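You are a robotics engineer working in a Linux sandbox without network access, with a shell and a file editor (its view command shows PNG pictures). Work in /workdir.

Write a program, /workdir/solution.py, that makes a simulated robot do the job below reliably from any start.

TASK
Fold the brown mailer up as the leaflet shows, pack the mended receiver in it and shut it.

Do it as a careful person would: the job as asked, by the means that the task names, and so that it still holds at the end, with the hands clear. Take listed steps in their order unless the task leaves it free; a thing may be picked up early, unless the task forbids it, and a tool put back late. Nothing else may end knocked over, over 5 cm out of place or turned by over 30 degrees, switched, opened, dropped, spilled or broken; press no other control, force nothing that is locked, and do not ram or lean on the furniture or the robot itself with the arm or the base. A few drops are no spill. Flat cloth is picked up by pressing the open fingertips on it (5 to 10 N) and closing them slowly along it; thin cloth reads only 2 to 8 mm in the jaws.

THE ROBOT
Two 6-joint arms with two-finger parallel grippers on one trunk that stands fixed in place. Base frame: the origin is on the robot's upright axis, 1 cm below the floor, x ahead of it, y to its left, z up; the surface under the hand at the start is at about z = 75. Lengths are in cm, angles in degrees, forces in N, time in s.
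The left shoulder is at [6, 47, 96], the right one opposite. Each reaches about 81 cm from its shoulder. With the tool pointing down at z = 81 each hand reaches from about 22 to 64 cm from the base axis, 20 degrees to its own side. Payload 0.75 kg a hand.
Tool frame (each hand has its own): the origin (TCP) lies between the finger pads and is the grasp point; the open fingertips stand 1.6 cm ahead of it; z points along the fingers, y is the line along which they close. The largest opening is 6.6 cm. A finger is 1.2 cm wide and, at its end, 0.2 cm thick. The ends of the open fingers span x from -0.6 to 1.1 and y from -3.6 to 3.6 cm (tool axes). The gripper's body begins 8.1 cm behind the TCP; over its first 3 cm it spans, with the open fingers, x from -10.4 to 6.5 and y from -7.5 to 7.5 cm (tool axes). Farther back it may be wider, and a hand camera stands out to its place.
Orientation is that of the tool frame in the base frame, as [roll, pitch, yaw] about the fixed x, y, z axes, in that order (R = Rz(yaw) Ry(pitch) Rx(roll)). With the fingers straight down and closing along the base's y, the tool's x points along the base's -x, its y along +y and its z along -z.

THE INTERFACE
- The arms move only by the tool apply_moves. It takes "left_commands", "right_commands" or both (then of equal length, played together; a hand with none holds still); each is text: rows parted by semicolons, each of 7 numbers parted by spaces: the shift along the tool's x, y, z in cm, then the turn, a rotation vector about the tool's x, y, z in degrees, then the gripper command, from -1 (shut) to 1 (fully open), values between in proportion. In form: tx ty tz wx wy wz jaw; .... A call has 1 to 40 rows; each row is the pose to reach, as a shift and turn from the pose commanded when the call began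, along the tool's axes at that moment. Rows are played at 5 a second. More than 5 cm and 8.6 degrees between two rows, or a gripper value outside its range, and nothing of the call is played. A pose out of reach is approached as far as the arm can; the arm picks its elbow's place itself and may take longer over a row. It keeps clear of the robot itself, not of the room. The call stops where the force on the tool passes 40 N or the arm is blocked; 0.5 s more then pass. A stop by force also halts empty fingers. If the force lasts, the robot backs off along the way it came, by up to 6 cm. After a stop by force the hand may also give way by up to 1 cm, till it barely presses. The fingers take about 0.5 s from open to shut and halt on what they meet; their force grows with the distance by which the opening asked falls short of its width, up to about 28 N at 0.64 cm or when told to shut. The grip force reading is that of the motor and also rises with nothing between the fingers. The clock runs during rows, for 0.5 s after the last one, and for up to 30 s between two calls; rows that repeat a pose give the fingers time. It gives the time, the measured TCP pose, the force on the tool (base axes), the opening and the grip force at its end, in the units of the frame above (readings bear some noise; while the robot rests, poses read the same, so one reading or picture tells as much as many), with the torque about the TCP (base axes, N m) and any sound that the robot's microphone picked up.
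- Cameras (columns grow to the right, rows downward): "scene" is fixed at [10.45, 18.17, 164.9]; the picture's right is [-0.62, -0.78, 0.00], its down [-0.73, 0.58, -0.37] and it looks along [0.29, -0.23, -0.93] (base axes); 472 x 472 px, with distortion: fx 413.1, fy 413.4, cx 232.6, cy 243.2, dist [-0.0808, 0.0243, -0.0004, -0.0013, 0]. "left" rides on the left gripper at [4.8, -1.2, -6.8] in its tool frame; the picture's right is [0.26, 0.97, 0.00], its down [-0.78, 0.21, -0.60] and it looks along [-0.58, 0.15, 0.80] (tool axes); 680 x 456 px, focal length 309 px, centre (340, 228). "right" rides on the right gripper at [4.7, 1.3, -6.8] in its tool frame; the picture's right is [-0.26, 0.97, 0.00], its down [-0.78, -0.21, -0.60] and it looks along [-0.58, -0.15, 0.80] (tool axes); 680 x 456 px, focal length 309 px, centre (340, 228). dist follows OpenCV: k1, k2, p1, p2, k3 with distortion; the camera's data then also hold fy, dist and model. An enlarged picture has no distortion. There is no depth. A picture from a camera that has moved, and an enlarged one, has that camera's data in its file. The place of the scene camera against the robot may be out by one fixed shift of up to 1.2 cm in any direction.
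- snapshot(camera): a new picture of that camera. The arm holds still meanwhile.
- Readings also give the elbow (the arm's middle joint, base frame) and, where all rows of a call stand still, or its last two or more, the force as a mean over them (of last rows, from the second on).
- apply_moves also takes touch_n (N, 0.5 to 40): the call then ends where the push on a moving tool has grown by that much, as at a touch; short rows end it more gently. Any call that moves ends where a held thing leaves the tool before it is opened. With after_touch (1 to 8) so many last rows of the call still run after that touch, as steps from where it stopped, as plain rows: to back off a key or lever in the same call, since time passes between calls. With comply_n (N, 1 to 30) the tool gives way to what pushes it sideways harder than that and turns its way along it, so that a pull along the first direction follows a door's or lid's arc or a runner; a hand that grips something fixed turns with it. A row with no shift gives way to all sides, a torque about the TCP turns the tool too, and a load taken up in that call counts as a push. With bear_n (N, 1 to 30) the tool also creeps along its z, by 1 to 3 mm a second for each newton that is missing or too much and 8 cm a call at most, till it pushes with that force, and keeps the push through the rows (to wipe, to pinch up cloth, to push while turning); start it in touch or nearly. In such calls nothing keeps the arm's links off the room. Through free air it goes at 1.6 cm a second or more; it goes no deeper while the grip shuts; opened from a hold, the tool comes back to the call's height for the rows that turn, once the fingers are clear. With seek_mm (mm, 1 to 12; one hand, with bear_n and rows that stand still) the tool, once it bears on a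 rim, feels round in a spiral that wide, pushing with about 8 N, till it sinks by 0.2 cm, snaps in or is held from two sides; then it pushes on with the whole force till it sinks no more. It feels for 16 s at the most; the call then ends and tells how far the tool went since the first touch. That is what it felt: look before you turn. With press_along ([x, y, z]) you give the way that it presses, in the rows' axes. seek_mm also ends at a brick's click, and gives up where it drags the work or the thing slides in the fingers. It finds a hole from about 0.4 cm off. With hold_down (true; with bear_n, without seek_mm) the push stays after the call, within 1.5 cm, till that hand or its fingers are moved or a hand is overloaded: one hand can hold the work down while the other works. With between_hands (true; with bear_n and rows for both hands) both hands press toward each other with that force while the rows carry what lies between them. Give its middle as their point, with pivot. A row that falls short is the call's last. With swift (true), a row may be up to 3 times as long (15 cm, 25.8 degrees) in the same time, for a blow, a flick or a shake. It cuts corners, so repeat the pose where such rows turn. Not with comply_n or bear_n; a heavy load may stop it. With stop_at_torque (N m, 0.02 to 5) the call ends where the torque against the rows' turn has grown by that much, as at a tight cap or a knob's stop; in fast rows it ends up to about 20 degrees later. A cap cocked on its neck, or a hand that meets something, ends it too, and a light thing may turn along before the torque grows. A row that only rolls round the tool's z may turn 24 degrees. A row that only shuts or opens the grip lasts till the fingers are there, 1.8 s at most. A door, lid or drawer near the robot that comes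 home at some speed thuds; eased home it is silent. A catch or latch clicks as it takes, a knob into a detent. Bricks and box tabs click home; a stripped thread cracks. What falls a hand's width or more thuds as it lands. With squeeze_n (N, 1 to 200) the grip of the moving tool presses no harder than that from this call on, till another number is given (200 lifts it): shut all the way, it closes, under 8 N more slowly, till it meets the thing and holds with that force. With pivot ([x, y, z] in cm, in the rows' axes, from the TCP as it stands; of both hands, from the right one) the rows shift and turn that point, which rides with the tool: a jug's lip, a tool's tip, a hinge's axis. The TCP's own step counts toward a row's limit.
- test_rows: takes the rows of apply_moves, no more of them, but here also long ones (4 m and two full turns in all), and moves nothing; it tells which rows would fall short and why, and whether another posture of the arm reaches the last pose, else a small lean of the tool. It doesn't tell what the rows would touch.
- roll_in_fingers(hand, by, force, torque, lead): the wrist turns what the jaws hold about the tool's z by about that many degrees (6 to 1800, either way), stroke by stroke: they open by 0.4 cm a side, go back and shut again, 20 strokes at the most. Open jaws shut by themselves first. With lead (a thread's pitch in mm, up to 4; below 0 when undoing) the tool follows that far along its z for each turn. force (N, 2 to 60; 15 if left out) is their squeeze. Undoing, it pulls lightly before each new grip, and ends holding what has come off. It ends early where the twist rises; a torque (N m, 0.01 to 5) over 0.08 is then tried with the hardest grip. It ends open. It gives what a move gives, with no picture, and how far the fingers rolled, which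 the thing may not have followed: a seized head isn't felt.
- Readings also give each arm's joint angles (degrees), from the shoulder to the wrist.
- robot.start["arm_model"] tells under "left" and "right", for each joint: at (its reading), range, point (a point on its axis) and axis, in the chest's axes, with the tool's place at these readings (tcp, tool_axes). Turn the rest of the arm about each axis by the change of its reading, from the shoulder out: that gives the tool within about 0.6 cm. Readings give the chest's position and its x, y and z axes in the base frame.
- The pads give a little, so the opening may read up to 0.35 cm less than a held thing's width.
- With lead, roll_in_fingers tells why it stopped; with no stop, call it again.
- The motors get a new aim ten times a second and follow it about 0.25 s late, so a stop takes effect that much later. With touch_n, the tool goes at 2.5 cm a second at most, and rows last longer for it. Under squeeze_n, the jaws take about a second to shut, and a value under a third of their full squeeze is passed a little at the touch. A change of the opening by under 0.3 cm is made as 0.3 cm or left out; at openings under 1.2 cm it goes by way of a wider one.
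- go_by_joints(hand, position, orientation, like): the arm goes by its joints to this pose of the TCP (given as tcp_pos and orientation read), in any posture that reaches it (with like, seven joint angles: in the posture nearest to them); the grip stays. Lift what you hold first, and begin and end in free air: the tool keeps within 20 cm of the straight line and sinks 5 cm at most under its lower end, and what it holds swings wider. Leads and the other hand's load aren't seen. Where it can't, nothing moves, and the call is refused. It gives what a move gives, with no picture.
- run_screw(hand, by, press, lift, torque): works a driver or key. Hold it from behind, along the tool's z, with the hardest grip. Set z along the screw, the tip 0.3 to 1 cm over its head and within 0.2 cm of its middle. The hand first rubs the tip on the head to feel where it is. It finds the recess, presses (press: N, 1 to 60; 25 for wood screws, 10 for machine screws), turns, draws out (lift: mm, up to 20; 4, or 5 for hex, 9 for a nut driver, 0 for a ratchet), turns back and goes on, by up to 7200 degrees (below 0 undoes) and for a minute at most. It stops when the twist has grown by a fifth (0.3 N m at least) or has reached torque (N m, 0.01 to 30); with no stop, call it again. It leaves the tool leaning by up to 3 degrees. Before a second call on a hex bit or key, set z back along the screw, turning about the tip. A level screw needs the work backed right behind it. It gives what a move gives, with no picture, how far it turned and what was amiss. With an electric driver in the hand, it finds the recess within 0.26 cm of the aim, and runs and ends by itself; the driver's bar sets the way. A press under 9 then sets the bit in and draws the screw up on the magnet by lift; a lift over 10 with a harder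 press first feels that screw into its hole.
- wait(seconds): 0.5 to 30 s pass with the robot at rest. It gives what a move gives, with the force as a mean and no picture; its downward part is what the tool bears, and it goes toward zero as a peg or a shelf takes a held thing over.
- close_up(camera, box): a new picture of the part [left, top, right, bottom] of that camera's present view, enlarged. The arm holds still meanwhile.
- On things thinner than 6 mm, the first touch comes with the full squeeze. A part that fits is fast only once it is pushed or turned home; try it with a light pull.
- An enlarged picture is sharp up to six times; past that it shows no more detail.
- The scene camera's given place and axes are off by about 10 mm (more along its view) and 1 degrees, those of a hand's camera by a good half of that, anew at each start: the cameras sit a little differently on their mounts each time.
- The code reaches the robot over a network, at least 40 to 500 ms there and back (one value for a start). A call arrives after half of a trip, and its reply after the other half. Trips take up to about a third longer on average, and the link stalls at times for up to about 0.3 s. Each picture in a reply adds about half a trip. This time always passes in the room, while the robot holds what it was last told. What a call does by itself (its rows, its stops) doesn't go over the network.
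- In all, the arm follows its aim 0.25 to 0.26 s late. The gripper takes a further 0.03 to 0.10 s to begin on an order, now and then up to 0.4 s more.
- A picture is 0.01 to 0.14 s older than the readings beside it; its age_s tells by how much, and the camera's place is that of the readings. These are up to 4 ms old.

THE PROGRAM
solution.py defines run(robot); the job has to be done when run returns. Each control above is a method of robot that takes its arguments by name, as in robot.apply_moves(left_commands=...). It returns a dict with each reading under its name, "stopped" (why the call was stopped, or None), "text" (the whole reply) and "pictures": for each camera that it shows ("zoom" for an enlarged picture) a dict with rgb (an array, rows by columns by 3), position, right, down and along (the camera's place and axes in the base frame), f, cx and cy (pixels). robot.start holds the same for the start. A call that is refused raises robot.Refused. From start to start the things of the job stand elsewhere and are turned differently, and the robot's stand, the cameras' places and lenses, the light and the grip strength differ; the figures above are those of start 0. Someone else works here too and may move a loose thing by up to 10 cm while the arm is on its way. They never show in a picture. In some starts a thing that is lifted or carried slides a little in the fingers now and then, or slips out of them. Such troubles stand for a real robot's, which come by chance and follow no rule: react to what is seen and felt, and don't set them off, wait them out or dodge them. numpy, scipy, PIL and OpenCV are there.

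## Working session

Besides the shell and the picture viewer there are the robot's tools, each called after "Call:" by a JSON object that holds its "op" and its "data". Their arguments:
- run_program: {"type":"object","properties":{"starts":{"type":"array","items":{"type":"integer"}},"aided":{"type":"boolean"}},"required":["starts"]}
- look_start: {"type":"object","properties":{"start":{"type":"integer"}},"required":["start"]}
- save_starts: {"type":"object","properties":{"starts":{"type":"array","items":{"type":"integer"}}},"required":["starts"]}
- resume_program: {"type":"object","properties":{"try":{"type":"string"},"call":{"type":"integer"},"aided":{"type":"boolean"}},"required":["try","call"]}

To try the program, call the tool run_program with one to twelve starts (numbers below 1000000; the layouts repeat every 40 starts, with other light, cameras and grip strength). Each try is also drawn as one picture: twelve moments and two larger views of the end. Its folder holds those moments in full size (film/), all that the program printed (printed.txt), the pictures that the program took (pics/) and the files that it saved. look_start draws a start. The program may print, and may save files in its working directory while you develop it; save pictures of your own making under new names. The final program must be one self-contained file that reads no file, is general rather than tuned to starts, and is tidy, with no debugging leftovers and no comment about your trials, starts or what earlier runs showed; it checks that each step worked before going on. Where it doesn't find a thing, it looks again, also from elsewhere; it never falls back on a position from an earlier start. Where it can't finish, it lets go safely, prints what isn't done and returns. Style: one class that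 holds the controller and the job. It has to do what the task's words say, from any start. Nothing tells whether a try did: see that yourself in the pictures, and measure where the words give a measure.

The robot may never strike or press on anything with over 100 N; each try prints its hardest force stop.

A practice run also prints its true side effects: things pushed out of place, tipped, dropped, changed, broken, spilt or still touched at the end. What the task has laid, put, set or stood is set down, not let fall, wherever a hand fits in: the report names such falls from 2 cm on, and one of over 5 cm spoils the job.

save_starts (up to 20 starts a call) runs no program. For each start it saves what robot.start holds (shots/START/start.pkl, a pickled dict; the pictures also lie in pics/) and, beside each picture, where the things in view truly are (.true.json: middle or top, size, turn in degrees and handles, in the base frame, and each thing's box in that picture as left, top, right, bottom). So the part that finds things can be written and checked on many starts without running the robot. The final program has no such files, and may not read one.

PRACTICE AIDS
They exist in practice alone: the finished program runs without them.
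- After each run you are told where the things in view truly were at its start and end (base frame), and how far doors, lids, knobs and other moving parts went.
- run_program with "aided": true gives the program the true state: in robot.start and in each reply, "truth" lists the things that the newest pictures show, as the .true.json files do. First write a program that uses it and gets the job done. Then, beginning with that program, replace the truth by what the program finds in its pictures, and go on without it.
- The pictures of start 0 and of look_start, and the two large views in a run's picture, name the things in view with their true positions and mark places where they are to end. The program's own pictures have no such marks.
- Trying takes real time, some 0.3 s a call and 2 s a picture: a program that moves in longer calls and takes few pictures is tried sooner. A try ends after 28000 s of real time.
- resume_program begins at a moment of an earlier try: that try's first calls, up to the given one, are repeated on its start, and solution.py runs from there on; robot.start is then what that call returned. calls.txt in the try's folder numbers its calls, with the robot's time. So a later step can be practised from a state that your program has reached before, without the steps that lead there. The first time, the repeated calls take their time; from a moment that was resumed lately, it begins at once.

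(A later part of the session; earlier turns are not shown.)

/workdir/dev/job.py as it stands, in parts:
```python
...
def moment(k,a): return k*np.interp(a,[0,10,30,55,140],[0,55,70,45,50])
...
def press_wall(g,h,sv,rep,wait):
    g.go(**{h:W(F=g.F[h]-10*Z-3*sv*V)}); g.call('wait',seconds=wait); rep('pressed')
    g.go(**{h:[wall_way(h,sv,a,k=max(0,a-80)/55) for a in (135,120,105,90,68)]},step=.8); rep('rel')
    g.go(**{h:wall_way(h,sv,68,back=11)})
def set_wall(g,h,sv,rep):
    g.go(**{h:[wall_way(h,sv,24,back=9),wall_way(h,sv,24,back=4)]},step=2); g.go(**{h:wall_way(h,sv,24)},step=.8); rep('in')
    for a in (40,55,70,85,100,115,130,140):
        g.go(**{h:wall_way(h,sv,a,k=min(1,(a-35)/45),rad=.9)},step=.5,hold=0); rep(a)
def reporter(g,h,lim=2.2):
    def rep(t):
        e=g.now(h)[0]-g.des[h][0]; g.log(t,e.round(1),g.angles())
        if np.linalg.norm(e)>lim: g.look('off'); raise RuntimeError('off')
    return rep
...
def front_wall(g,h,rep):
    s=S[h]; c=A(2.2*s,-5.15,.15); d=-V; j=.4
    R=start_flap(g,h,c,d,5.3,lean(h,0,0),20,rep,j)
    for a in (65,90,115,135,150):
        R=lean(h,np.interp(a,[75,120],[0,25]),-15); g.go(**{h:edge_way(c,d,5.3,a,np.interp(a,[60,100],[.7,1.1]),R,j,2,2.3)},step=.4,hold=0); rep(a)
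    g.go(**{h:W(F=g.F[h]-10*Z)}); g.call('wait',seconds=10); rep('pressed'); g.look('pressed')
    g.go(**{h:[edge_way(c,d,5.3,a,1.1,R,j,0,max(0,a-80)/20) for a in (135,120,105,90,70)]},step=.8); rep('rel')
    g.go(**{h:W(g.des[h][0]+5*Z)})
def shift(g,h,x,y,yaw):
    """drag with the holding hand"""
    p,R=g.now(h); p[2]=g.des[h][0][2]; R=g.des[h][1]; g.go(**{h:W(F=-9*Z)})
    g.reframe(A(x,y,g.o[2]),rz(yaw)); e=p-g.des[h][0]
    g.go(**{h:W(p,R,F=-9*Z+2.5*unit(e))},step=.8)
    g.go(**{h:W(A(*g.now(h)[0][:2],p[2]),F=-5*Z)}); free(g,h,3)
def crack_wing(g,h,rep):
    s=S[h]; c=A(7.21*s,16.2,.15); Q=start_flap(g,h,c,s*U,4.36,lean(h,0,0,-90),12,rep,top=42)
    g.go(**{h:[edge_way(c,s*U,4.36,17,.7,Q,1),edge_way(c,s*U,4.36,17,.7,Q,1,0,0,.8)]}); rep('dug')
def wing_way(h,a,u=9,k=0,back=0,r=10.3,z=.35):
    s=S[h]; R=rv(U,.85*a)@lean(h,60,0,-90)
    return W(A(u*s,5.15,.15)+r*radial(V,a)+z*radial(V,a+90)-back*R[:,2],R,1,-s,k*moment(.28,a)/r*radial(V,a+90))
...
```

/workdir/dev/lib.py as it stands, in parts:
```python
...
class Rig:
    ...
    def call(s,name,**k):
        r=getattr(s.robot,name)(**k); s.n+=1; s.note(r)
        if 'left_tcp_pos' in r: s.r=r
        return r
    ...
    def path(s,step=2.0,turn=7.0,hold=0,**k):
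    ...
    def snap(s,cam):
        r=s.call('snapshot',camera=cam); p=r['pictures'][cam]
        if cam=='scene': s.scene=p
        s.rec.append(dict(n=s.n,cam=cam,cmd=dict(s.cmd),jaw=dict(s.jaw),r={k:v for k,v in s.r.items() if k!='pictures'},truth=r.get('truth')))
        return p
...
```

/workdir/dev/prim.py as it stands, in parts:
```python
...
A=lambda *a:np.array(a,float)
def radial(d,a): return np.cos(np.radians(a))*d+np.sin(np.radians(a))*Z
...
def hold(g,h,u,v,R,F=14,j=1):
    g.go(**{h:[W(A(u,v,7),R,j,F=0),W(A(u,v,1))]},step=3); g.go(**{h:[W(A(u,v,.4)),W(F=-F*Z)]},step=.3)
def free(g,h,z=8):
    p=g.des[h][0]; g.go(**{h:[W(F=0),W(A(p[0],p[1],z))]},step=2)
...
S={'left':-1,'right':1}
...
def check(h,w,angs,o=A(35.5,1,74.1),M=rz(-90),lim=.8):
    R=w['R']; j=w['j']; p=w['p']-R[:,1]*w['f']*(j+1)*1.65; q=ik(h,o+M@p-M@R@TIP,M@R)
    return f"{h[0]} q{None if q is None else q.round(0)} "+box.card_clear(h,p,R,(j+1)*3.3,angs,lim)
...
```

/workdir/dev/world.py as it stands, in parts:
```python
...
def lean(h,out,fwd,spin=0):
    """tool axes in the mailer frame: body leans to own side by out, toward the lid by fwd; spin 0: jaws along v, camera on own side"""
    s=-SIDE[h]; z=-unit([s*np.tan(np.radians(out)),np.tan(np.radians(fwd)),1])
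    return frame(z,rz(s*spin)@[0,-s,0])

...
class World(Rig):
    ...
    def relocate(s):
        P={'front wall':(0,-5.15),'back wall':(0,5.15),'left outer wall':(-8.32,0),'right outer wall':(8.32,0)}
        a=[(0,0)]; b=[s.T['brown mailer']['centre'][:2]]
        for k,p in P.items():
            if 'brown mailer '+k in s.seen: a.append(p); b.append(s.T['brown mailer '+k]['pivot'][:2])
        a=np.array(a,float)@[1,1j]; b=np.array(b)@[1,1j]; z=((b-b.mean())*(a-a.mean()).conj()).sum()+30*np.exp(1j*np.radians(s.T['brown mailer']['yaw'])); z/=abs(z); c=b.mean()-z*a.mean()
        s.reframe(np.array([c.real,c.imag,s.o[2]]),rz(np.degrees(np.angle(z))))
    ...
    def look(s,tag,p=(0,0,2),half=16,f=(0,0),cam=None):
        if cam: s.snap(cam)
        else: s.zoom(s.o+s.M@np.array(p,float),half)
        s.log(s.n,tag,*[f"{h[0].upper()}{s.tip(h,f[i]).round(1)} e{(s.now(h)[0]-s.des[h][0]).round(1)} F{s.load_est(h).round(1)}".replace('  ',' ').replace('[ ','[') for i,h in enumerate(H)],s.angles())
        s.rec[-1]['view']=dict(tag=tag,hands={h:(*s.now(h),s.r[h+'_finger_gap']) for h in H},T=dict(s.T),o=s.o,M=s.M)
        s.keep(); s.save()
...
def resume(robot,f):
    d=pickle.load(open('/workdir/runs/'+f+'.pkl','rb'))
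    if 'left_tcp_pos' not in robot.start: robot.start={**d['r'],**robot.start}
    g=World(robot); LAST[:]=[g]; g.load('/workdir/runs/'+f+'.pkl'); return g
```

```bash
cd /workdir && cat dev/box.py && cat dev/kin.py && cat dev/vis.py && cat dev/draw.py
```

```text
import numpy as np
from lib import rv,rz
from scipy.spatial import ConvexHull
def sym(h): return h+[(-u,v) for u,v in h[::-1] if u!=0]
def mir(h): return h+[(u,-v) for u,v in h[::-1]]
EAR=[(7.99,5.45),(12.25,5.45),(12.68,5.9),(12.68,8.65),(10.2,10.1),(7.99,10.25)]
WING=[(7.21,10.65),(7.9,10.8),(8.6,11.15),(9.25,11.65),(10.15,12.65),(11.0,13.95),(11.57,15.0),(11.57,18.25),(7.21,19.85)]
PAN={'base':(None,None,None,sym([(8.32,-5.15),(8.32,5.15)])),
 'FW':('base',(0,-5.15),(-1,0),sym([(0,-9.35),(.55,-9.5),(.95,-9.9),(1.12,-10.45),(8,-10.45),(8,-5.15)])),
 'BW':('base',(0,5.15),(1,0),sym([(8,5.15),(8,10.46)])),
 'LID':('BW',(0,10.46),(1,0),sym([(7.25,10.46),(7.25,20.4)])),
 'tk':('LID',(0,20.4),(1,0),sym([(6.75,20.4),(6.75,22.95),(6.58,23.8),(6.1,24.5),(5.39,24.98),(4.5,25.15)]))}
for s,l,L in ((1,'r','R'),(-1,'l','L')):
    m=lambda P:[(s*u,v) for u,v in P][::s]
    PAN[l+'fe']=('FW',(7.99*s,0),(0,-s),m([(u,-v) for u,v in EAR[::-1]])); PAN[l+'be']=('BW',(7.99*s,0),(0,-s),m(EAR)); PAN[l+'w']=('LID',(7.21*s,0),(0,-s),m(WING))
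    PAN[L+'O']=('base',(8.32*s,0),(0,-s),m(mir([(8.32,-5.15),(8.85,-5.32),(13.63,-5.32)])))
    PAN[L+'T']=(L+'O',(13.63*s,0),(0,-s),m(mir([(13.63,-4.9),(14.31,-4.87)])))
    PAN[L+'I']=(L+'T',(14.31*s,0),(0,-s),m(mir([(14.31,-4.87),(19.33,-4.57),(19.33,-1.15),(19.63,-.8)])))
def frames(ang):
    F={'base':(np.eye(3),np.zeros(3))}
    for n,(par,pv,ax,_) in PAN.items():
        if par:
            R=rv([*ax,0],ang.get(n,0)); c=np.array([*pv,.15]); A,t=F[par]; F[n]=(A@R,t+A@(c-R@c))
    return F
def polys(ang,z=.15):
    return {n:np.column_stack([PAN[n][3],np.full(len(PAN[n][3]),z)])@R.T+t for n,(R,t) in frames(ang).items()}
def bx(x,y,z): return np.array([(a,b,c) for a in x for b in y for c in z],float)
def hand_parts(h,gap):
    """convex parts in tool axes, origin at the fingertips"""
    f=np.vstack([bx((-.2,.78),(0,.21),(1.6,)),bx((-2.0,1.85),(.46,2.3),(-3.6,)),bx((-2.65,2.7),(.6,2.6),(-5,)),bx((-2,2),(.65,2.6),(-7.6,))])+[0,gap/2,0]
    cy=-1.4 if h=='left' else 1.4
    P=[f,f*[1,-1,1],bx((-3.2,2),(-7.5,7.5),(-8.1,-10.8)),bx((4.2,6.5),(cy-1.1,cy+1.1),(-7,-9.4)),bx((-11,-5.5),(-2.4,2.4),(-10.5,-15)),bx((-3,3),(-3,3),(-10.8,-22))]
    return [p-[.28,0,1.6] for p in P]
import functools
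@functools.lru_cache(None)
def hulls(h,gap):
    out=[]
    for P in hand_parts(h,gap):
        C=ConvexHull(P); E={tuple(sorted((t[i],t[i-1]))) for t in C.simplices for i in range(3)}
        out.append((np.vstack([np.linspace(P[a],P[b],int(np.linalg.norm(P[a]-P[b])/.7)+2) for a,b in E]),np.unique(C.equations.round(4),axis=0)))
    return out
NAMES=['f+','f-','rail','cam','dummy','body']
def inside(Q,h,p,R,gap):
    q=(Q-p)@R; return min(((q@e[:,:3].T+e[:,3]).max(1).min(),NAMES[i]) for i,(_,e) in enumerate(hulls(h,round(gap*2)/2)))
def clearance(hands):
    out=[]
    for h,o in (('left','right'),('right','left')):
        p,R,gap=hands[h]
        for i,(P,_) in enumerate(hulls(h,round(gap*2)/2)):
            Q=P@R.T+p; d,n=inside(Q,o,*hands[o]); out.append((d,f'{h} {NAMES[i]}/{n}'))
            if i>1: out.append((Q[:,2].min(),f'{h} {NAMES[i]}/table'))
    return min(out)
import cv2
@functools.lru_cache(None)
def cloud(n):
    P=np.array(PAN[n][3],float); out=[np.linspace(a,b,int(np.linalg.norm(a-b)/.25)+2) for a,b in zip(P,np.roll(P,-1,0))]
    G=np.stack(np.meshgrid(*[np.arange(P[:,i].min(),P[:,i].max(),.35) for i in (0,1)]),-1).reshape(-1,2)
    out.append(np.array([g for g in G if cv2.pointPolygonTest(P.astype(np.float32),tuple(g),False)>0]).reshape(-1,2))
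    Q=np.vstack(out); return np.column_stack([Q,np.full(len(Q),.15)])
def card_clear(h,p,R,gap,ang,lim=.8):
    out=[]
    for n,(A,t) in frames(ang).items():
        Q=cloud(n)@A.T+t; q=(Q-p)@R
        for i,(_,e) in enumerate(hulls(h,round(gap*10)/10)):
            D=(q@e[:,:3].T+e[:,3]).max(1)-.15
            if D.min()<lim: out.append((round(float(D.min()),2),n,NAMES[i],round(float(-q[D.argmin(),2]),1)))
    for i,(P,_) in enumerate(hulls(h,round(gap*10)/10)):
        z=(P@R.T+p)[:,2].min()
        if z<lim: out.append((round(float(z),2),'table',NAMES[i],0))
    return ' '.join(f'{n}/{a}@{d}:{c}' for c,n,a,d in sorted(out))
import numpy as np
from scipy.spatial.transform import Rotation as Rot
SIDE={'left':1,'right':-1}
def Rz(a): c,s=np.cos(a),np.sin(a); return np.array([[c,-s,0],[s,c,0],[0,0,1.]])
def Ry(a): c,s=np.cos(a),np.sin(a); return np.array([[c,0,s],[0,1.,0],[-s,0,c]])
def q6(r,h): return np.array(r[h+'_joint angles'])[[0,1,3,4,5,6]]
def fk(h,q,full=False):
    s=-SIDE[h]; a=np.radians(q); p0=np.array([6,-47*s,96.])
    R0=Rz(s*a[0]); R1=R0@Ry(a[1]); p1=p0+R1@[5.955,0,30]; R2=R1@Ry(a[2]); p2=p1+R2[:,2]*30
    R3=R2@Rz(s*a[3]); R4=R3@Ry(a[4]); R5=R4@Rz(s*a[5]); p=p2+R5[:,2]*19.97
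    if full: return p,R5,np.array([p0,p0,p1,p2,p2,p2]),np.array([R0[:,2]*s,R1[:,1],R2[:,1],R2[:,2]*s,R3[:,1],R4[:,2]*s])
    return p,R5
def ik(h,p,R,flip=False):
    s=-SIDE[h]; w=p-R[:,2]*19.97-[6,-47*s,96.]; y=np.arctan2(w[1],w[0]); r=np.hypot(w[0],w[1]); d=np.hypot(r,w[2]); L=np.hypot(30,5.955); b=np.arctan2(5.955,30)
    c=(d*d-L*L-900)/(60*L)
    if abs(c)>1: return None
    e=np.arccos(c); a1=np.arctan2(r,w[2])-np.arctan2(30*np.sin(e),L+30*np.cos(e))-b; a2=e+b
    W=(Rz(y)@Ry(a1+a2)).T@R; f=-1 if flip else 1
    a4=f*np.arccos(np.clip(W[2,2],-1,1)); a3=np.arctan2(f*W[1,2],f*W[0,2]); a5=np.arctan2(f*W[2,1],-f*W[2,0])
    return np.degrees([s*y,a1,a2,s*a3,a4,s*a5])
def jac(h,q):
    p,R,P,A=fk(h,q,True); return np.vstack([np.cross(A,p-P).T,A.T])
def grav(h,q):
    """gravity torque about each joint, N m (rough masses)"""
    p,R,P,A=fk(h,q,True)
    ms=[(0.79,P[1]+(P[2]-P[1])*.69,1),(0.32,P[2]+(P[3]-P[2])*.45,2),(0.41,P[2]+(P[3]-P[2])*.86,3),(0.12,P[3]+R[:,2]*4.7,4),(0.6,P[3]+R[:,2]*10.5-R[:,0]*1.5,5)]
    t=np.zeros(6)
    for m,c,k in ms: t[:k+1]+=(np.cross(c-P[:k+1],[0,0,-.0981*m])*A[:k+1]).sum(1)
    return t
import numpy as np, cv2
from scipy.spatial.transform import Rotation as Rot
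from scipy.optimize import least_squares
from scipy.ndimage import map_coordinates
from lib import project,unit,rz
HALF=[(0,-9.35),(0.55,-9.5),(0.95,-9.9),(1.12,-10.45),(8.0,-10.45),(8.0,-10.25),(10.2,-10.1),(12.68,-8.65),(12.68,-5.9),(12.25,-5.45),(12.25,-5.32),(13.63,-5.32),(13.63,-4.9),(19.33,-4.57),(19.33,-1.15),(19.63,-0.8),(19.63,0.8),(19.33,1.15),(19.33,4.57),(13.63,4.9),(13.63,5.32),(12.25,5.32),(12.25,5.45),(12.68,5.9),(12.68,8.65),(10.2,10.1),(8.0,10.25),(8.0,10.46),(7.25,10.46),(7.25,10.65),(7.9,10.8),(8.6,11.15),(9.25,11.65),(10.15,12.65),(11.0,13.95),(11.57,15.0),(11.57,18.25),(7.25,19.85),(7.25,20.4),(6.75,20.4),(6.75,22.95),(6.58,23.8),(6.1,24.5),(5.39,24.98),(4.5,25.15),(0,25.15)]
OUT=np.array(HALF+[(-u,v) for u,v in HALF[-2:0:-1]])
def samples(poly,step=0.5,minlen=0.6):
    P=[];N=[]
    for a,b in zip(poly,np.roll(poly,-1,0)):
        L=np.linalg.norm(b-a)
        if L<minlen: continue
        n=max(1,int(L/step)); d=(b-a)/L
        for t in (np.arange(n)+.5)/n: P.append(a+(b-a)*t); N.append([d[1],-d[0]])
    return np.array(P),np.array(N)
def moved(pic,x,about=None):
    R=Rot.from_rotvec(x[3:6],degrees=True).as_matrix(); q=dict(pic)
    c=pic['position'] if about is None else about
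    q['position']=c+R@(pic['position']-c)+x[:3]
    for k in('right','down','along'): q[k]=R@pic[k]
    return q
def maps(pic):
    f=cv2.GaussianBlur(pic['rgb'].astype(np.float32),(0,0),0.7)
    return f[...,0]-f[...,2], f.max(2)
def find_edges(pic,P,N,reach,mp):
    warm,val=mp
    a=project(pic,P); T=np.cross([0,0,1.],N); t=project(pic,P+T*.05)-a; t/=np.linalg.norm(t,axis=1)[:,None]
    n=np.column_stack([t[:,1],-t[:,0]]); n*=np.sign(((project(pic,P+N*.05)-a)*n).sum(1))[:,None]
    s=np.arange(-reach-3,reach+3.1,0.5); q=a[:,None]+s[None,:,None]*n[:,None]-0.5
    w=map_coordinates(warm,[q[...,1],q[...,0]],order=1,cval=np.nan); v=map_coordinates(val,[q[...,1],q[...,0]],order=1,cval=0)
    g=np.nan_to_num(w[:,4:-8]-w[:,8:-4]); vin=v[:,:-12]; vout=v[:,12:]
    ok=(vout>0.3*vin)&(np.nan_to_num(w[:,:-12])>0.12*vin)&(np.nan_to_num(w[:,12:],nan=999)<0.5*np.nan_to_num(w[:,:-12])*vout/(vin+1))
    sc=g*ok/(1+(s[6:-6]/reach)**2); k=sc.argmax(1); i=np.arange(len(k))
    good=(sc[i,k]>8)&(k>0)&(k<g.shape[1]-1)&((P-pic['position'])@pic['along']>2)
    k=np.clip(k,1,g.shape[1]-2); den=g[i,k-1]-2*g[i,k]+g[i,k+1]
    d=s[6:-6][k]+np.clip(0.25*(g[i,k-1]-g[i,k+1])/np.minimum(den,-1e-3),-.5,.5)
    return a+d[:,None]*n,n,good
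def fit_cam(pic,o,M,about=None,x0=None):
    P2,N2=samples(OUT); P=o+np.column_stack([P2,np.full(len(P2),.3)])@M.T; N=np.column_stack([N2,np.zeros(len(N2))])@M.T
    mp=maps(pic); x=np.zeros(6) if x0 is None else x0
    for reach in (40,30,20,12,8,5,3,3):
        e,n,g=find_edges(moved(pic,x,about),P,N,reach,mp)
        if g.sum()<15: return None
        f=lambda x:np.r_[((project(moved(pic,x,about),P[g])-e[g])*n[g]).sum(1),x*np.r_[[.5]*3,[.1]*3]*reach/6]
        x=least_squares(f,x,loss='cauchy',f_scale=reach/5).x
    r=f(x)[:-6]
    return x,g.sum(),np.median(abs(r)),(P2[g],N2[g],r)

FING=np.array([[1.427,4.804,-1.51],[.776,3.514,1.6],[.776,3.3,1.6],[-.204,3.3,1.6],[-1.27,3.582,-1.51]])
def nominal_cam(h):
    s=1 if h=='left' else -1
    al=unit([-.5764,.153*s,.8027]); ri=np.array([.256*s,.9667,0]); ri=unit(ri-al*(ri@al))
    return dict(position=np.array([4.77,-1.28*s,-6.78]),right=ri,down=np.cross(al,ri),along=al,f=308.8,cx=340.,cy=228.)
def finger_samples(F):
    P=[];T=[]
    for sg in (1,-1):
        G=F*[1,sg,1]
        for a,b,n in ((0,1,14),(2,3,10),(3,4,14)):
            for t in np.linspace(.1,.9,n): P.append(G[a]+(G[b]-G[a])*t); T.append((G[b]-G[a])*sg)
    return np.array(P),np.array(T)
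def finger_edges(cam,val,F,shift=None,reach=6):
    P,T=finger_samples(F); a=project(cam,P); t=project(cam,P+T*.01)-a; t/=np.linalg.norm(t,axis=1)[:,None]; n=np.column_stack([-t[:,1],t[:,0]])
    at=lambda q:map_coordinates(val,[q[...,1]-.5,q[...,0]-.5],order=1,mode='nearest')
    if shift:
        S=np.stack(np.meshgrid(np.arange(-shift,shift+1,2),np.arange(-shift,shift+1,2)),-1).reshape(-1,1,2); k=len(a)//2
        for sl in (slice(0,k),slice(k,None)):
            sc=np.clip(at(a[sl]+S+3*n[sl])-at(a[sl]+S-3*n[sl]),-.6,.6).sum(1); a[sl]+=S[sc.argmax(),0]
    s=np.arange(-reach,reach+.1,.5); w=np.exp(at(a[:,None]+s[None,:,None]*n[:,None])); g=w[:,3:]-w[:,:-3]; k=g.argmax(1); i=np.arange(len(k))
    good=(k>0)&(k<g.shape[1]-1)&(g[i,k]>10); k=np.clip(k,1,g.shape[1]-2)
    d=s[k]+.75+np.clip(.25*(g[i,k-1]-g[i,k+1])/np.minimum(g[i,k-1]-2*g[i,k]+g[i,k+1],-1e-3),-.5,.5)
    return a+d[:,None]*n,n,good
def fit_mount(h,rgbs,F=None):
    F=FING if F is None else F
    val=np.log(np.max([cv2.GaussianBlur(r.astype(np.float32).mean(2),(0,0),.7) for r in rgbs],0)+8)
    cam=nominal_cam(h); x=np.zeros(6); P,_=finger_samples(F)
    for sh,reach in ((70,6),(10,5),(0,4),(0,3)):
        e,n,g=finger_edges(moved(cam,x),val,F,sh,reach)
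        f=lambda x:np.r_[((project(moved(cam,x),P[g])-e[g])*n[g]).sum(1),x*1.0]
        x=least_squares(f,x,loss='soft_l1').x
    return x,(e,n,g),np.median(abs(f(x)[:-6]))
import sys; sys.path.insert(0,'/workdir/dev')
from ana import *
from box import *
def render(ang,hands,eye,at=(0,0,5),half=14,S=300,pose=(np.eye(3),np.zeros(3)),tag='',nparts=4):
    d=-unit(eye); r=unit(np.cross(d,[0,1e-3,1])); u=np.cross(r,d); B=np.array([r,-u,d]); k=S/2/half
    im=np.full((S,S,3),150,np.float32); Z=np.full((S,S),1e9); X,Y=np.meshgrid(np.arange(S),np.arange(S))
    def face(P,col,edge=False):
        q=(P-at)@B.T; q[:,:2]=q[:,:2]*k+S/2
        nn=sum(np.cross(a,b) for a,b in zip(P-P[0],np.roll(P,-1,0)-P[0])); nn=unit(nn)
        n=sum(np.cross(a,b) for a,b in zip(q-q[0],np.roll(q,-1,0)-q[0]))
        m=np.zeros((S,S),np.uint8); pts=[(q[:,:2]*16).astype(np.int32)]; cv2.fillPoly(m,pts,1,8,4)
        if edge: cv2.polylines(m,pts,True,2,1,8,4)
        yy,xx=np.nonzero(m)
        z=np.clip(q[0,2]-(n[0]*(xx-q[0,0])+n[1]*(yy-q[0,1]))/(n[2]+1e-9),q[:,2].min(),q[:,2].max()); e=m[yy,xx]==2; z=z-e*.1
        w=z<Z[yy,xx]; Z[yy[w],xx[w]]=z[w]; im[yy[w],xx[w]]=np.array(col)*(.6+.4*abs(nn@unit([.3,.5,.8])))*np.where(e[w],.3,1)[:,None]
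    for n,P in polys(ang).items(): face(P@pose[0].T+pose[1],(90,220,160) if n[-1]=='e' and n!='base' else (110,170,225) if n[-1] not in 'Iwk' else (150,150,255),True)
    for h,(p,R,gap) in hands.items():
        for part in hand_parts(h,gap)[:nparts]:
            Q=part@R.T+p
            for t in ConvexHull(Q).simplices: face(Q[t],(130,70,60) if h=='left' else (60,60,120))
    im=im.astype(np.uint8); cv2.putText(im,tag,(3,14),0,.45,(0,0,0)); return im
def view(v,eye,**k):
    T=v['T']; ang={b:T['brown mailer '+a]['now'] for a,b in SHORT.items() if 'brown mailer '+a in T}; m=T['brown mailer']
    return render(ang,v['hands'],eye,pose=(v['M'].T@rz(m['yaw']),v['M'].T@(np.array(m['centre'])-[0,0,.15]-v['o'])),tag=v['tag'],**k)
if __name__=='__main__':
    run=sorted(glob.glob('/workdir/runs/*'),key=lambda s:int(s.split('/')[-1].split('_')[0]))[-1] if sys.argv[1]=='-' else sys.argv[1]
    V=[r['view'] for r in pickle.load(open(run+'/rec.pkl','rb')) if 'view' in r]
    V=eval('V['+sys.argv[2]+']'); eyes=[eval(a) for a in sys.argv[3:]]
    mont([view(v,e) for v in V for e in eyes],'/workdir/tmp/b.png',6)
```

View /workdir/start0/pics/000_scene.png

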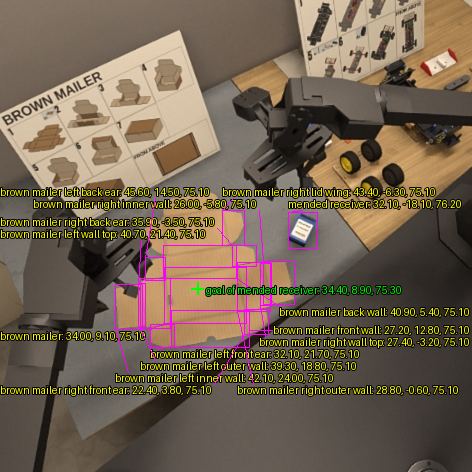

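```bash
cd /workdir && ls runs | tail -5; ls runs/059_start21; sed "s/  */ /g" runs/059_start21/log.txt | cut -c1-200; ls tmp | head -80; ls pics | head
```

```text
055_start21
056_start21
057_start21
058_start21
059_start21
calls.txt
film
film.png
log.txt
pics
printed.txt
rec.pkl
solution.py
state13.pkl
state16.pkl
state38.pkl
state53.pkl
state60.pkl
state73.pkl
13 start L[-20.1 -0.1 13.8] e[-0.1 -0.1 -0.2] F[-1.1 -1.2 -2.8] R[11.8 -0.1 7.4] e[-0.1 -0. 0.1] F[0.8 -0.4 1.3] | [35.8, 0.7, 74.3] -90.0 t0
16 held L[-19.4 -0.9 13.8] e[-0.1 -0.1 -0.2] F[-1.1 -1.2 -2.8] R[4.1 15.6 0.6] e[0.1 0.1 0.2] F[-2.1 1.7 -25.5] | [35.6, 0.5, 74.3] -90.0 t0
planted [ 0.1 0.2 -0.1] | [35.6, 0.5, 74.3] -90.0 t0
first [0.6 0.2 0.5] lw=36 | [35.6, 0.6, 74.3] -92.0 t0
under [ 0.3 -0.2 0. ] lw=12 | [35.6, 0.6, 74.3] -92.0 t0
second [ 0.7 -0.3 0. ] lw=48 | [35.6, 0.6, 74.3] -92.0 t0
dug [-0. 0. 0.1] lw=22 | [35.6, 0.6, 74.3] -92.0 t0
in [-0.1 0.2 -0.1] lw=26 | [35.6, 0.5, 74.3] -92.0 t0
15 [-0. -0. -0.] BW=9 LID=4 lw=35 | [35.6, 0.4, 74.3] -92.0 t0
35 [-0.1 -0.2 -0.1] BW=22 LID=7 lw=48 | [35.6, 0.4, 74.3] -92.0 t0
55 [-0.1 0. -0.2] BW=37 LID=8 lw=54 | [35.6, 0.4, 74.3] -92.0 t0
75 [ 0.3 -0.6 -0.1] BW=10 lw=26 | [35.6, 0.4, 74.3] -92.0 t0
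out [ 0. -0.2 0.2] BW=10 lw=26 | [35.6, 0.4, 74.3] -92.0 t0
38 A L[-18.3 -4.5 10.1] e[0.2 -0.1 0.1] F[-3.4 -2.8 0.7] R[0.6 -2. 2.8] e[0.2 -0.1 -0.2] F[2.3 -1.6 5. ] BW=12 | [39.0, 1.7, 74.3] -92.0 t0
planted [-0.1 0.1 -0.1] BW=12 | [39.0, 1.7, 74.3] -92.0 t0
first [-0.1 -0. -0.3] FW=26 BW=12 | [39.0, 1.7, 74.3] -92.0 t0
under [0. 0. 0.1] FW=8 BW=12 | [39.2, 1.7, 74.3] -93.0 t0
second [-0. -0.2 -0.2] FW=40 BW=12 | [39.2, 1.7, 74.3] -93.0 t0
65 [ 0. 0.2 -0.2] FW=64 BW=12 | [39.2, 1.7, 74.3] -93.0 t0
90 [ 0.1 -0.4 -0.2] FW=81 BW=12 | [39.3, 1.8, 74.3] -93.0 t0
115 [ 0.1 -0.4 -0.1] FW=108 BW=12 | [39.3, 1.8, 74.3] -93.0 t0
135 [ 0.1 -0.6 -0.2] FW=128 BW=12 | [39.3, 1.8, 74.3] -93.0 t0
150 [ 0.2 -0.7 0.2] FW=140 BW=12 lfe=-8 rfe=-8 | [39.4, 1.8, 74.3] -93.0 t0
pressed [ 0. -1.1 -0.5] FW=145 BW=12 lfe=-24 rfe=-24 | [39.4, 1.8, 74.3] -93.0 t0
53 pressed L[-2.4 -0.4 2.4] e[0. -1.1 -0.5] F[6.4 5.8 -22.8] R[3.1 3.2 0.7] e[0.1 0.3 0.3] F[1.1 -0.5 -9.5] FW=145 BW=12 lfe=-24 rfe=-24 | [39.4, 1.8, 74.3] -93.0 t0
rel [0.1 0.2 0.1] FW=86 BW=12 lfe=-11 rfe=-11 | [39.4, 1.8, 74.3] -93.0 t0
60 FW L[-19. -0. 10.] e[-0. -0. -0.] F[0. -0. -0.3] R[15. 0.2 0.7] e[-0. 0.2 0.3] F[0. -0.3 -15.8] FW=86 BW=12 lfe=-11 rfe=-11 | [39.4, 1.9, 74.3] -93.0 t0
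in [-1. 0.6 -0. ] BW=9 lfe=-11 rfe=-11 LID=2 lw=24 | [39.6, 1.9, 74.3] -94.0 t0
40 [ 0.3 -0.5 -0. ] BW=10 lfe=-11 rfe=-11 lw=27 | [39.6, 1.9, 74.3] -94.0 t0
55 [ 0.5 -0.9 -0.1] FW=86 BW=10 lfe=-11 rfe=-11 lw=27 | [39.6, 1.9, 74.3] -94.0 t0
70 [ 0.8 -1.5 -0.3] FW=86 BW=10 lfe=-11 rfe=-11 lw=27 | [39.7, 1.9, 74.3] -94.0 t0
85 [ 0.8 -1.7 -0.5] FW=86 BW=11 lfe=-11 rfe=-11 lw=27 | [39.9, 1.9, 74.3] -94.0 t0
100 [ 0.5 -1.3 -0.6] FW=86 BW=11 lfe=-11 rfe=-11 lw=27 | [39.9, 1.9, 74.3] -94.0 t0
115 [ 0.2 -0.9 -0.7] FW=86 BW=11 lfe=-11 rfe=-11 lw=27 | [39.9, 1.8, 74.3] -94.0 t0
130 [-0. -0.4 -0.6] FW=86 BW=11 lfe=-11 rfe=-11 lw=27 | [39.9, 1.8, 74.3] -94.0 t0
140 [-0.2 0. -0.5] FW=86 BW=11 lfe=-11 rfe=-11 lw=27 | [39.9, 1.8, 74.3] -94.0 t0
pressed [-0.1 -1.5 -2. ] FW=86 BW=11 lfe=-11 rfe=-11 lw=27 | [39.8, 1.8, 74.3] -94.0 t0
73 off L[-9.1 -1.7 1. ] e[-0.1 -1.5 -2. ] F[-0.4 -0.6 -1.9] R[15.3 0.5 0.7] e[0.1 0.5 0.3] F[-0.8 2.8 -6.2] FW=86 BW=11 lfe=-11 rfe=-11 lw=27 | [39.8, 1.8, 74.3] -94.0 t0
a.png
a1.py
a10.py
a2.py
a3.py
a4.py
a5.py
a6.py
a7.py
a8.py
a9.py
b.png
flat.png
geo.py
m0.png
m12.png
m24.png
m36.png
mont.py
summ.py
t1.py
```

```bash
cd /workdir && cat >> dev/job.py <<'EOF'
def lid_way(h,a,u=6.2,k=0,back=0,r=9.3,off=.25,rad=0):
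    s=S[h]; R=rv(U,np.interp(a,[0,90,140],[0,75,110]))@lean(h,np.interp(a,[5,30],[61,72]),0,-90)
    return W(A(u*s,5.15,.15)+r*radial(V,a)-off*radial(V,a+90)-back*R[:,2],R,np.interp(a,[25,50],[1,0]),-s,k*moment(.28,a)/r*(radial(V,a+90)-rad*radial(V,a)))
def lift_by_wing(g,h,rep,top=82):
    g.go(**{h:wing_way(h,0,12.5,z=1)}); g.go(**{h:[wing_way(h,0,12),wing_way(h,0,10.2),wing_way(h,2,8.7)]},step=.4); rep('in')
    g.go(**{h:[wing_way(h,a,u,k=1) for a,u in ((15,8.6),(35,8.4),(55,8.3))]},step=.8); rep('one')
    g.go(**{h:[wing_way(h,a) for a in (35,15)]+[lid_way(h,5,9)]},step=1.5); rep('down')
    g.go(**{h:lid_way(h,5)},step=.6); rep('in')
    for a in (20,35,50,65,top): g.go(**{h:lid_way(h,a,k=1)},step=.8,hold=0); rep(a)
    g.go(**{h:[lid_way(h,a) for a in (65,45,25)]+[lid_way(h,25,17)]},step=1.5); rep('out')
def set_lid_wall(g,h,rep):
    g.go(**{h:[lid_way(h,22,17),lid_way(h,22,12)]},step=2); g.go(**{h:lid_way(h,22)},step=1); rep('in')
    for a in (40,55,70,85,100,115,130,145,155):
        g.go(**{h:lid_way(h,a,k=min(1,(a-35)/45),rad=.5)},step=.8,hold=0); rep(a)
    g.call('wait',seconds=10); g.look('pressed')
    g.go(**{h:[lid_way(h,a,k=max(0,a-80)/55) for a in (135,120,105,90,72)]},step=1.2); rep('rel')
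    g.go(**{h:lid_way(h,72,17)})
EOF
cat > solution.py <<'EOF'
import sys; sys.path.insert(0,'/workdir/dev')
from job import *
@guarded
def run(robot):
    g=resume(robot,'059_start21/state16'); h='left'; o='right'; rep=reporter(g,h); g.snap('left'); g.relocate()
    crack_wing(g,h,rep); free(g,o,3)
    hold(g,o,1,-1,rz(-20)@lean('right',30,0),15,1)
    lift_by_wing(g,h,rep); g.go(left=W(A(-19,0,10)))
    shift(g,o,40,1,-90); g.look('A'); g.relocate()
    hold(g,o,3,2.9,lean('right',42,0),16,-.25)
    front_wall(g,h,lambda t:0)
    g.go(left=W(A(-19,0,10))); free(g,o); hold(g,o,15,0,lean('right',35,0),15); g.look('FW'); g.relocate()
    set_lid_wall(g,h,rep); g.look('BW B'); g.relocate()
EOF
```

```text
(no output)
```

Call:
{"op": "resume_program", "data": {"try": "059_start21", "call": 16, "aided": true}}

```text
start 21: the program ran to its end; ended at 169 s after 59 calls; force stops 0; side effects: post box lid is still touched; post box right inner is still touched; picture: runs/060_start21/film.png
truly, at the start (base frame, cm): brown mailer middle [37.2, 6.4, 74.3], turned -95.0 degrees; mended receiver middle [53.9, -18.9, 75.3], turned -1.0 degrees; brown mailer inside top [37.6, 6.4, 74.4], turned -95.0 degrees; brown mailer left front ear middle [30.4, 17.2, 74.3], turned to -0.0 degrees (shut 90.0, open 0.0); brown mailer left outer wall middle [38.1, 17.4, 74.3], turned to -0.0 degrees (shut 90.0, open 0.0); brown mailer front wall middle [29.4, 7.1, 74.3], turned to 0.0 degrees (shut 90.0, open 0.0); brown mailer left wall top middle [38.4, 20.3, 74.3], turned to -0.0 degrees (shut 90.0, open 0.0); brown mailer left inner wall middle [38.6, 23.2, 74.3], turned to -0.0 degrees (shut 90.0, open 0.0); brown mailer left back ear middle [45.7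, 15.9, 74.3], turned to 0.0 degrees (shut 90.0, open 0.0); brown mailer back wall middle [45.0, 5.7, 74.3], turned to -0.0 degrees (shut 90.0, open 0.0); brown mailer right front ear middle [28.7, -3.1, 74.3], turned to -0.0 degrees (shut 90.0, open 0.0); brown mailer right outer wall middle [36.3, -4.6, 74.3], turned to -0.0 degrees (shut 90.0, open 0.0); brown mailer right inner wall middle [35.8, -10.4, 74.3], turned to -0.0 degrees (shut 90.0, open 0.0); brown mailer right wall top middle [36.0, -7.5, 74.3], turned to -0.0 degrees (shut 90.0, open 0.0); brown mailer left lid wing middle [53.4, 14.2, 74.3], turned to 0.0 degrees (shut 90.0, open 0.0); brown mailer right back ear middle [44.0, -4.4, 74.3], turned to 0.0 degrees (shut 90.0, open 0.0)
truly, at the end (base frame, cm): brown mailer middle [39.4, 1.6, 74.3], turned -92.0 degrees; mended receiver middle [53.9, -18.9, 75.3], turned -1.0 degrees; brown mailer inside top [39.8, 1.6, 74.4], turned -92.0 degrees; brown mailer left lid wing middle [39.5, 10.5, 83.1], turned to 25.2 degrees (shut 90.0, open 0.0); brown mailer right inner wall middle [38.8, -15.3, 74.3], turned to 0.4 degrees (shut 90.0, open 0.0); brown mailer right wall top middle [38.9, -12.4, 74.3], turned to -0.4 degrees (shut 90.0, open 0.0); brown mailer right outer wall middle [39.1, -9.4, 74.3], turned to 0.0 degrees (shut 90.0, open 0.0); brown mailer right back ear middle [43.1, -8.8, 76.5], turned to 0.0 degrees (shut 90.0, open 0.0); brown mailer lid middle [39.9, 1.6, 83.4], turned to 3.7 degrees (shut 90.0, open 0.0); brown mailer right front ear middle [33.6, -8.4, 76.8], turned to -1.1 degrees (shut 90.0, open 0.0); brown mailer left back ear middle [43.9, 11.6, 76.5], turned to 0.0 degrees (shut 90.0, open 0.0); brown mailer left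 front ear middle [34.3, 12.0, 76.8], turned to -1.1 degrees (shut 90.0, open 0.0); brown mailer left outer wall middle [39.8, 12.6, 74.3], turned to 0.0 degrees (shut 90.0, open 0.0); brown mailer right lid wing middle [39.5, -7.5, 83.5], turned to 0.1 degrees (shut 90.0, open 0.0); brown mailer back wall middle [43.4, 1.4, 76.7], turned to 115.4 degrees (shut 90.0, open 0.0); brown mailer tuck flap middle [36.4, 1.7, 89.8], turned to 0.1 degrees (shut 90.0, open 0.0)
truly, parts that move: brown mailer left front ear turns from 90 (shut) to 0 (open) degrees: -0 at the start, -10.5 to -0 on the way, -1.1 at the end; brown mailer left outer wall turns from 90 (shut) to 0 (open) degrees: -0 at the start, -0 to 0.1 on the way, 0 at the end; brown mailer front wall turns from 90 (shut) to 0 (open) degrees: 0 at the start, 0 to 139.7 on the way, 83 at the end; brown mailer left wall top turns from 90 (shut) to 0 (open) degrees: -0 at the start, -0 to 0.3 on the way, 0.3 at the end; brown mailer left inner wall turns from 90 (shut) to 0 (open) degrees: -0 at the start, -0 to -0 on the way, -0 at the end; brown mailer left back ear turns from 90 (shut) to 0 (open) degrees: 0 at the start, 0 to 0 on the way, 0 at the end; brown mailer back wall turns from 90 (shut) to 0 (open) degrees: -0 at the start, -0 to 115.4 on the way, 115.4 at the end; brown mailer right front ear turns from 90 (shut) to 0 (open) degrees: -0 at the start, -10.5 to -0 on the way, -1.1 at the end
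ABORT RuntimeError('short') ['run:110', 'run:13', 'set_lid_wall:94', 'go:89', 'play:52']
```

```bash
cd /workdir && ./show 3 400
```

```text
runs/060_start21
planted [0.1 0.1 -0.2] | [35.6, 0.5, 74.3] -90.0 t0
first [0.5 0.3 0.5] lw=37 | [35.7, 0.6, 74.3] -91.0 t0
under [0.5 -0.2 0. ] lw=19 | [35.7, 0.6, 74.3] -91.0 t0
second [1. -0.6 -0.1] lw=54 | [35.6, 0.5, 74.3] -91.0 t0
dug [-0.1 0.1 0. ] lw=25 | [35.6, 0.5, 74.3] -91.0 t0
in [-0.2 0.2 -0. ] lw=30 | [35.6, 0.5, 74.3] -91.0 t0
one [-0.3 0.1 -0. ] BW=46 LID=8 lw=45 | [35.6, 0.4, 74.3] -91.0 t0
down [0.1 0. -0.1] BW=18 lw=25 | [35.6, 0.4, 74.3] -91.0 t0
in [0.1 -0. -0.1] BW=18 lw=25 | [35.6, 0.4, 74.3] -91.0 t0
20 [0.3 -0.3 0.1] BW=25 lw=25 | [35.6, 0.4, 74.3] -91.0 t0
35 [0.4 -0.4 0.1] BW=39 LID=3 lw=25 | [35.6, 0.4, 74.3] -91.0 t0
50 [0.3 -0.3 0. ] BW=52 LID=5 lw=25 | [35.6, 0.4, 74.3] -91.0 t0
65 [0.2 -0.3 -0.1] BW=66 LID=5 lw=25 | [35.6, 0.4, 74.3] -91.0 t0
82 [0.1 -0. 0.1] BW=81 LID=5 lw=25 | [35.6, 0.4, 74.3] -91.0 t0
out [0.2 -0.1 0.1] BW=36 lw=25 | [35.6, 0.4, 74.3] -91.0 t0
44 A L[-18.4 -4.4 10. ] e[0.1 0. 0. ] F[-3. -2.9 -0.5] R[0.7 -2.3 2.9] e[0.2 -0.2 -0.1] F[3.9 -2.5 9.3] BW=33 | [38.8, 1.3, 74.3] -91.0 t0
59 pressed L[-2.3 -0.5 2.3] e[0.1 -1.2 -0.6] F[3.8 4. -17.1] R[3.1 3.4 0.7] e[0.1 0.5 0.3] F[1.5 -0.9 -9.4] FW=140 BW=33 lfe=-10 rfe=-10 | [39.6, 1.4, 74.3] -93.0 t0
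66 FW L[-19. 0. 10.] e[-0. 0. -0.] F[0.4 0.3 -1.5] R[15.1 0.2 0.7] e[0.1 0.2 0.3] F[2.4 -2.9 -17.4] FW=83 BW=33 | [39.7, 1.5, 74.3] -93.0 t0
in [-0. 0.1 0.1] BW=33 lw=25 | [39.7, 1.5, 74.3] -93.0 t0
40 [-0. -0.1 -0. ] BW=42 lw=25 | [39.7, 1.5, 74.3] -93.0 t0
55 [-0. -0. 0.1] BW=56 lw=25 | [39.7, 1.5, 74.4] -93.0 t1
70 [-0. 0.1 -0. ] BW=69 LID=2 lw=25 | [39.7, 1.5, 74.4] -93.0 t1
85 [-0.1 0.2 -0. ] BW=81 LID=4 lw=25 | [39.5, 1.5, 74.4] -92.0 t1
100 [-0.2 0.2 -0.1] BW=96 LID=4 lw=25 | [39.4, 1.6, 74.3] -92.0 t0
 wrist left [-5.69 -0.12 8.62] [34.02 47.35 117.88 138.71 78.34 -172.11]
115 [-0.2 0. -0.1] BW=112 LID=4 lw=25 | [39.4, 1.6, 74.3] -92.0 t0
 clearance 75 -0.3 left cam/table
 wrist left [-5.69 -0.63 8.23] [34.46 48.45 118.21 139.39 80.14 -175.66]
 !! 75 ['left hand out of reach, approached as far as the arm can: row 2 (row 2: joint 6 at its end (1 is at the shoulder); short by 0.7 cm and 3.0 degrees)']
ABORT RuntimeError('short') ['run:110', 'run:13', 'set_lid_wall:94', 'go:89', 'play:52']
```

```bash
cd /workdir && cat > solution.py <<'EOF'
import sys; sys.path.insert(0,'/workdir/dev')
from job import *
@guarded
def run(robot):
    g=resume(robot,'060_start21/state66'); h='left'; o='right'; rep=reporter(g,h); g.snap('left'); g.relocate()
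    set_wall(g,h,1,rep); press_wall(g,h,1,rep,10); g.look('BW B'); g.relocate()
EOF
cat > tmp/c1.py <<'EOF'
import sys; sys.path.insert(0,'/workdir/dev')
from job import *
for b in (33,40,48,55): print(b,check('right',W(A(3,2.9,.4),lean('right',42,0),-.25),dict(BW=b),lim=2))
EOF
python3 tmp/c1.py; grep -n . runs/060_start21/calls.txt | sed -n '1,3p;64,68p' | cut -c1-100
```

```text
33 r q[  44.   44.   95.   74.   30. -110.] base/f+@-0.0:-0.12 base/f-@-0.0:-0.12 table/f+@0:0.07 table/f-@0:0.07 BW/f-@0.4:0.46 rbe/f-@4.0:1.29 rw/rail@8.1:1.45 RO/cam@6.9:1.65 RT/cam@6.9:1.7
40 r q[  44.   44.   95.   74.   30. -110.] base/f+@-0.0:-0.12 base/f-@-0.0:-0.12 table/f+@0:0.07 table/f-@0:0.07 BW/f-@0.4:0.46 rw/rail@8.7:0.86 rbe/f-@4.2:1.11 RO/cam@6.9:1.65 RT/cam@6.9:1.7
48 r q[  44.   44.   95.   74.   30. -110.] base/f+@-0.0:-0.12 base/f-@-0.0:-0.12 table/f+@0:0.07 table/f-@0:0.07 rw/rail@9.5:0.12 BW/f-@0.4:0.46 rbe/f-@4.4:0.81 LID/rail@8.2:1.35 RO/cam@6.9:1.65 RT/cam@6.9:1.7 LID/f-@5.6:1.97 rbe/rail@7.6:1.97
55 r q[  44.   44.   95.   74.   30. -110.] rw/rail@10.1:-0.56 base/f+@-0.0:-0.12 base/f-@-0.0:-0.12 table/f+@0:0.07 table/f-@0:0.07 BW/f-@0.4:0.46 rbe/f-@4.7:0.54 LID/rail@8.9:0.63 LID/f-@5.9:1.41 rw/f-@6.3:1.48 RO/cam@6.9:1.65 RT/cam@6.9:1.7 rbe/rail@7.8:1.71
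1:1 2.5 s go_by_joints
2:2 5.1 s go_by_joints
3:3 8.9 s apply_moves
64:64 149.4 s apply_moves
65:65 151.7 s apply_moves
66:66 151.7 s close_up
67:67 156.8 s apply_moves
68:68 159.4 s apply_moves
```

Call:
{"op": "resume_program", "data": {"try": "060_start21", "call": 66, "aided": true}}

```text
start 21: the program ran to its end; ended at 180 s after 15 calls; force stops 0; side effects: post box left dust is still touched; post box right inner is still touched; post box left side is still touched; picture: runs/061_start21/film.png
truly, at the start (base frame, cm): brown mailer middle [37.2, 6.4, 74.3], turned -95.0 degrees; mended receiver middle [53.9, -18.9, 75.3], turned -1.0 degrees; brown mailer inside top [37.6, 6.4, 74.4], turned -95.0 degrees; brown mailer left front ear middle [30.4, 17.2, 74.3], turned to -0.0 degrees (shut 90.0, open 0.0); brown mailer left outer wall middle [38.1, 17.4, 74.3], turned to -0.0 degrees (shut 90.0, open 0.0); brown mailer front wall middle [29.4, 7.1, 74.3], turned to 0.0 degrees (shut 90.0, open 0.0); brown mailer left wall top middle [38.4, 20.3, 74.3], turned to -0.0 degrees (shut 90.0, open 0.0); brown mailer left inner wall middle [38.6, 23.2, 74.3], turned to -0.0 degrees (shut 90.0, open 0.0); brown mailer left back ear middle [45.7, 15.9, 74.3], turned to 0.0 degrees (shut 90.0, open 0.0); brown mailer back wall middle [45.0, 5.7, 74.3], turned to -0.0 degrees (shut 90.0, open 0.0); brown mailer right front ear middle [28.7, -3.1, 74.3], turned to -0.0 degrees (shut 90.0, open 0.0); brown mailer right outer wall middle [36.3, -4.6, 74.3], turned to -0.0 degrees (shut 90.0, open 0.0); brown mailer right inner wall middle [35.8, -10.4, 74.3], turned to -0.0 degrees (shut 90.0, open 0.0); brown mailer right wall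 top middle [36.0, -7.5, 74.3], turned to -0.0 degrees (shut 90.0, open 0.0); brown mailer left lid wing middle [53.4, 14.2, 74.3], turned to 0.0 degrees (shut 90.0, open 0.0); brown mailer right back ear middle [44.0, -4.4, 74.3], turned to 0.0 degrees (shut 90.0, open 0.0)
truly, at the end (base frame, cm): brown mailer middle [36.6, 2.0, 74.6], turned -81.0 degrees; mended receiver middle [53.9, -18.9, 75.3], turned -1.0 degrees; brown mailer inside top [37.0, 2.1, 74.7], turned -81.0 degrees; brown mailer left back ear middle [41.5, 13.0, 77.1], turned to 0.0 degrees (shut 90.0, open 0.0); brown mailer right inner wall middle [39.2, -14.7, 74.3], turned to 0.1 degrees (shut 90.0, open 0.0); brown mailer right wall top middle [38.8, -11.8, 74.3], turned to -0.1 degrees (shut 90.0, open 0.0); brown mailer right outer wall middle [38.3, -8.9, 74.3], turned to 2.2 degrees (shut 90.0, open 0.0); brown mailer left outer wall middle [34.9, 12.9, 74.9], turned to -2.2 degrees (shut 90.0, open 0.0); brown mailer left wall top middle [34.5, 15.8, 74.9], turned to 0.3 degrees (shut 90.0, open 0.0); brown mailer right front ear middle [32.8, -9.0, 76.7], turned to -1.1 degrees (shut 90.0, open 0.0); brown mailer left lid wing middle [45.0, 11.9, 84.2], turned to 26.6 degrees (shut 90.0, open 0.0); brown mailer left inner wall middle [34.0, 18.7, 75.0], turned to -0.0 degrees (shut 90.0, open 0.0); brown mailer right back ear middle [44.6, -7.2, 76.3], turned to -0.2 degrees (shut 90.0, open 0.0); brown mailer back wall middle [43.1, 2.9, 76.9], turned to 57.8 degrees (shut 90.0, open 0.0); brown mailer left front ear middle [29.6, 11.1, 77.5], turned to -1.1 degrees (shut 90.0, open 0.0); brown mailer lid middle [47.1, 3.3, 83.4], turned to 1.2 degrees (shut 90.0, open 0.0)
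truly, parts that move: brown mailer left front ear turns from 90 (shut) to 0 (open) degrees: -0 at the start, -10.5 to -0 on the way, -1.1 at the end; brown mailer left outer wall turns from 90 (shut) to 0 (open) degrees: -0 at the start, -5.7 to 0.1 on the way, -2.2 at the end; brown mailer front wall turns from 90 (shut) to 0 (open) degrees: 0 at the start, 0 to 139.7 on the way, 83 at the end; brown mailer left wall top turns from 90 (shut) to 0 (open) degrees: -0 at the start, -0 to 0.3 on the way, 0.3 at the end; brown mailer left inner wall turns from 90 (shut) to 0 (open) degrees: -0 at the start, -0 to -0 on the way, -0 at the end; brown mailer left back ear turns from 90 (shut) to 0 (open) degrees: 0 at the start, 0 to 0 on the way, 0 at the end; brown mailer back wall turns from 90 (shut) to 0 (open) degrees: -0 at the start, -0 to 81.2 on the way, 57.8 at the end; brown mailer right front ear turns from 90 (shut) to 0 (open) degrees: -0 at the start, -10.5 to -0 on the way, -1.1 at the end
ABORT RuntimeError('off') ['run:110', 'run:6', 'press_wall:24', 'rep:34']
```

```bash
cd /workdir && ./show 2 500
```

```text
runs/061_start21
in [0. 0. -0.] BW=33 lw=25 | [39.7, 1.5, 74.3] -93.0 t0
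40 [0.1 -0. 0. ] BW=40 lw=25 | [39.7, 1.5, 74.4] -93.0 t1
55 [-0.1 -0.1 0. ] BW=54 lw=25 | [39.6, 1.5, 74.5] -93.0 t1
70 [0.1 -0.7 -0.1] BW=57 RO=3 lw=25 | [38.8, 1.8, 74.9] -90.0 t4
85 [0.5 -1.3 -0.4] BW=52 RO=3 RT=2 RI=2 lw=25 | [37.4, 2.1, 75.6] -84.0 t7
100 [0.1 -0.9 -0.7] BW=53 RO=3 RT=2 RI=2 lw=25 | [37.0, 2.1, 75.7] -82.0 t7
115 [-0.2 -0.3 -0.6] BW=54 RO=3 RT=2 RI=2 lw=25 | [36.8, 2.0, 75.8] -82.0 t7
130 [-0.6 0.3 -0.6] BW=57 LO=-3 RO=3 RT=2 RI=2 lw=25 | [36.7, 2.0, 75.5] -81.0 t6
140 [-0.9 0.8 -0.5] BW=58 LO=-6 RO=3 RT=2 lw=24 | [36.7, 2.0, 75.4] -81.0 t6
pressed [-1.6 0.2 -1.9] BW=58 LO=-2 RO=2 lw=27 | [36.6, 2.0, 74.6] -81.0 t2
81 off L[-10.7 0.1 1.1] e[-1.6 0.2 -1.9] F[3.5 -2.3 -4.5] R[15.3 0.3 0.7] e[0.2 0.6 0.3] F[1.2 0.8 -7.5] BW=58 LO=-2 RO=2 lw=27 | [36.6, 2.0, 74.6] -81.0 t2
ABORT RuntimeError('off') ['run:110', 'run:6', 'press_wall:24', 'rep:34']
```

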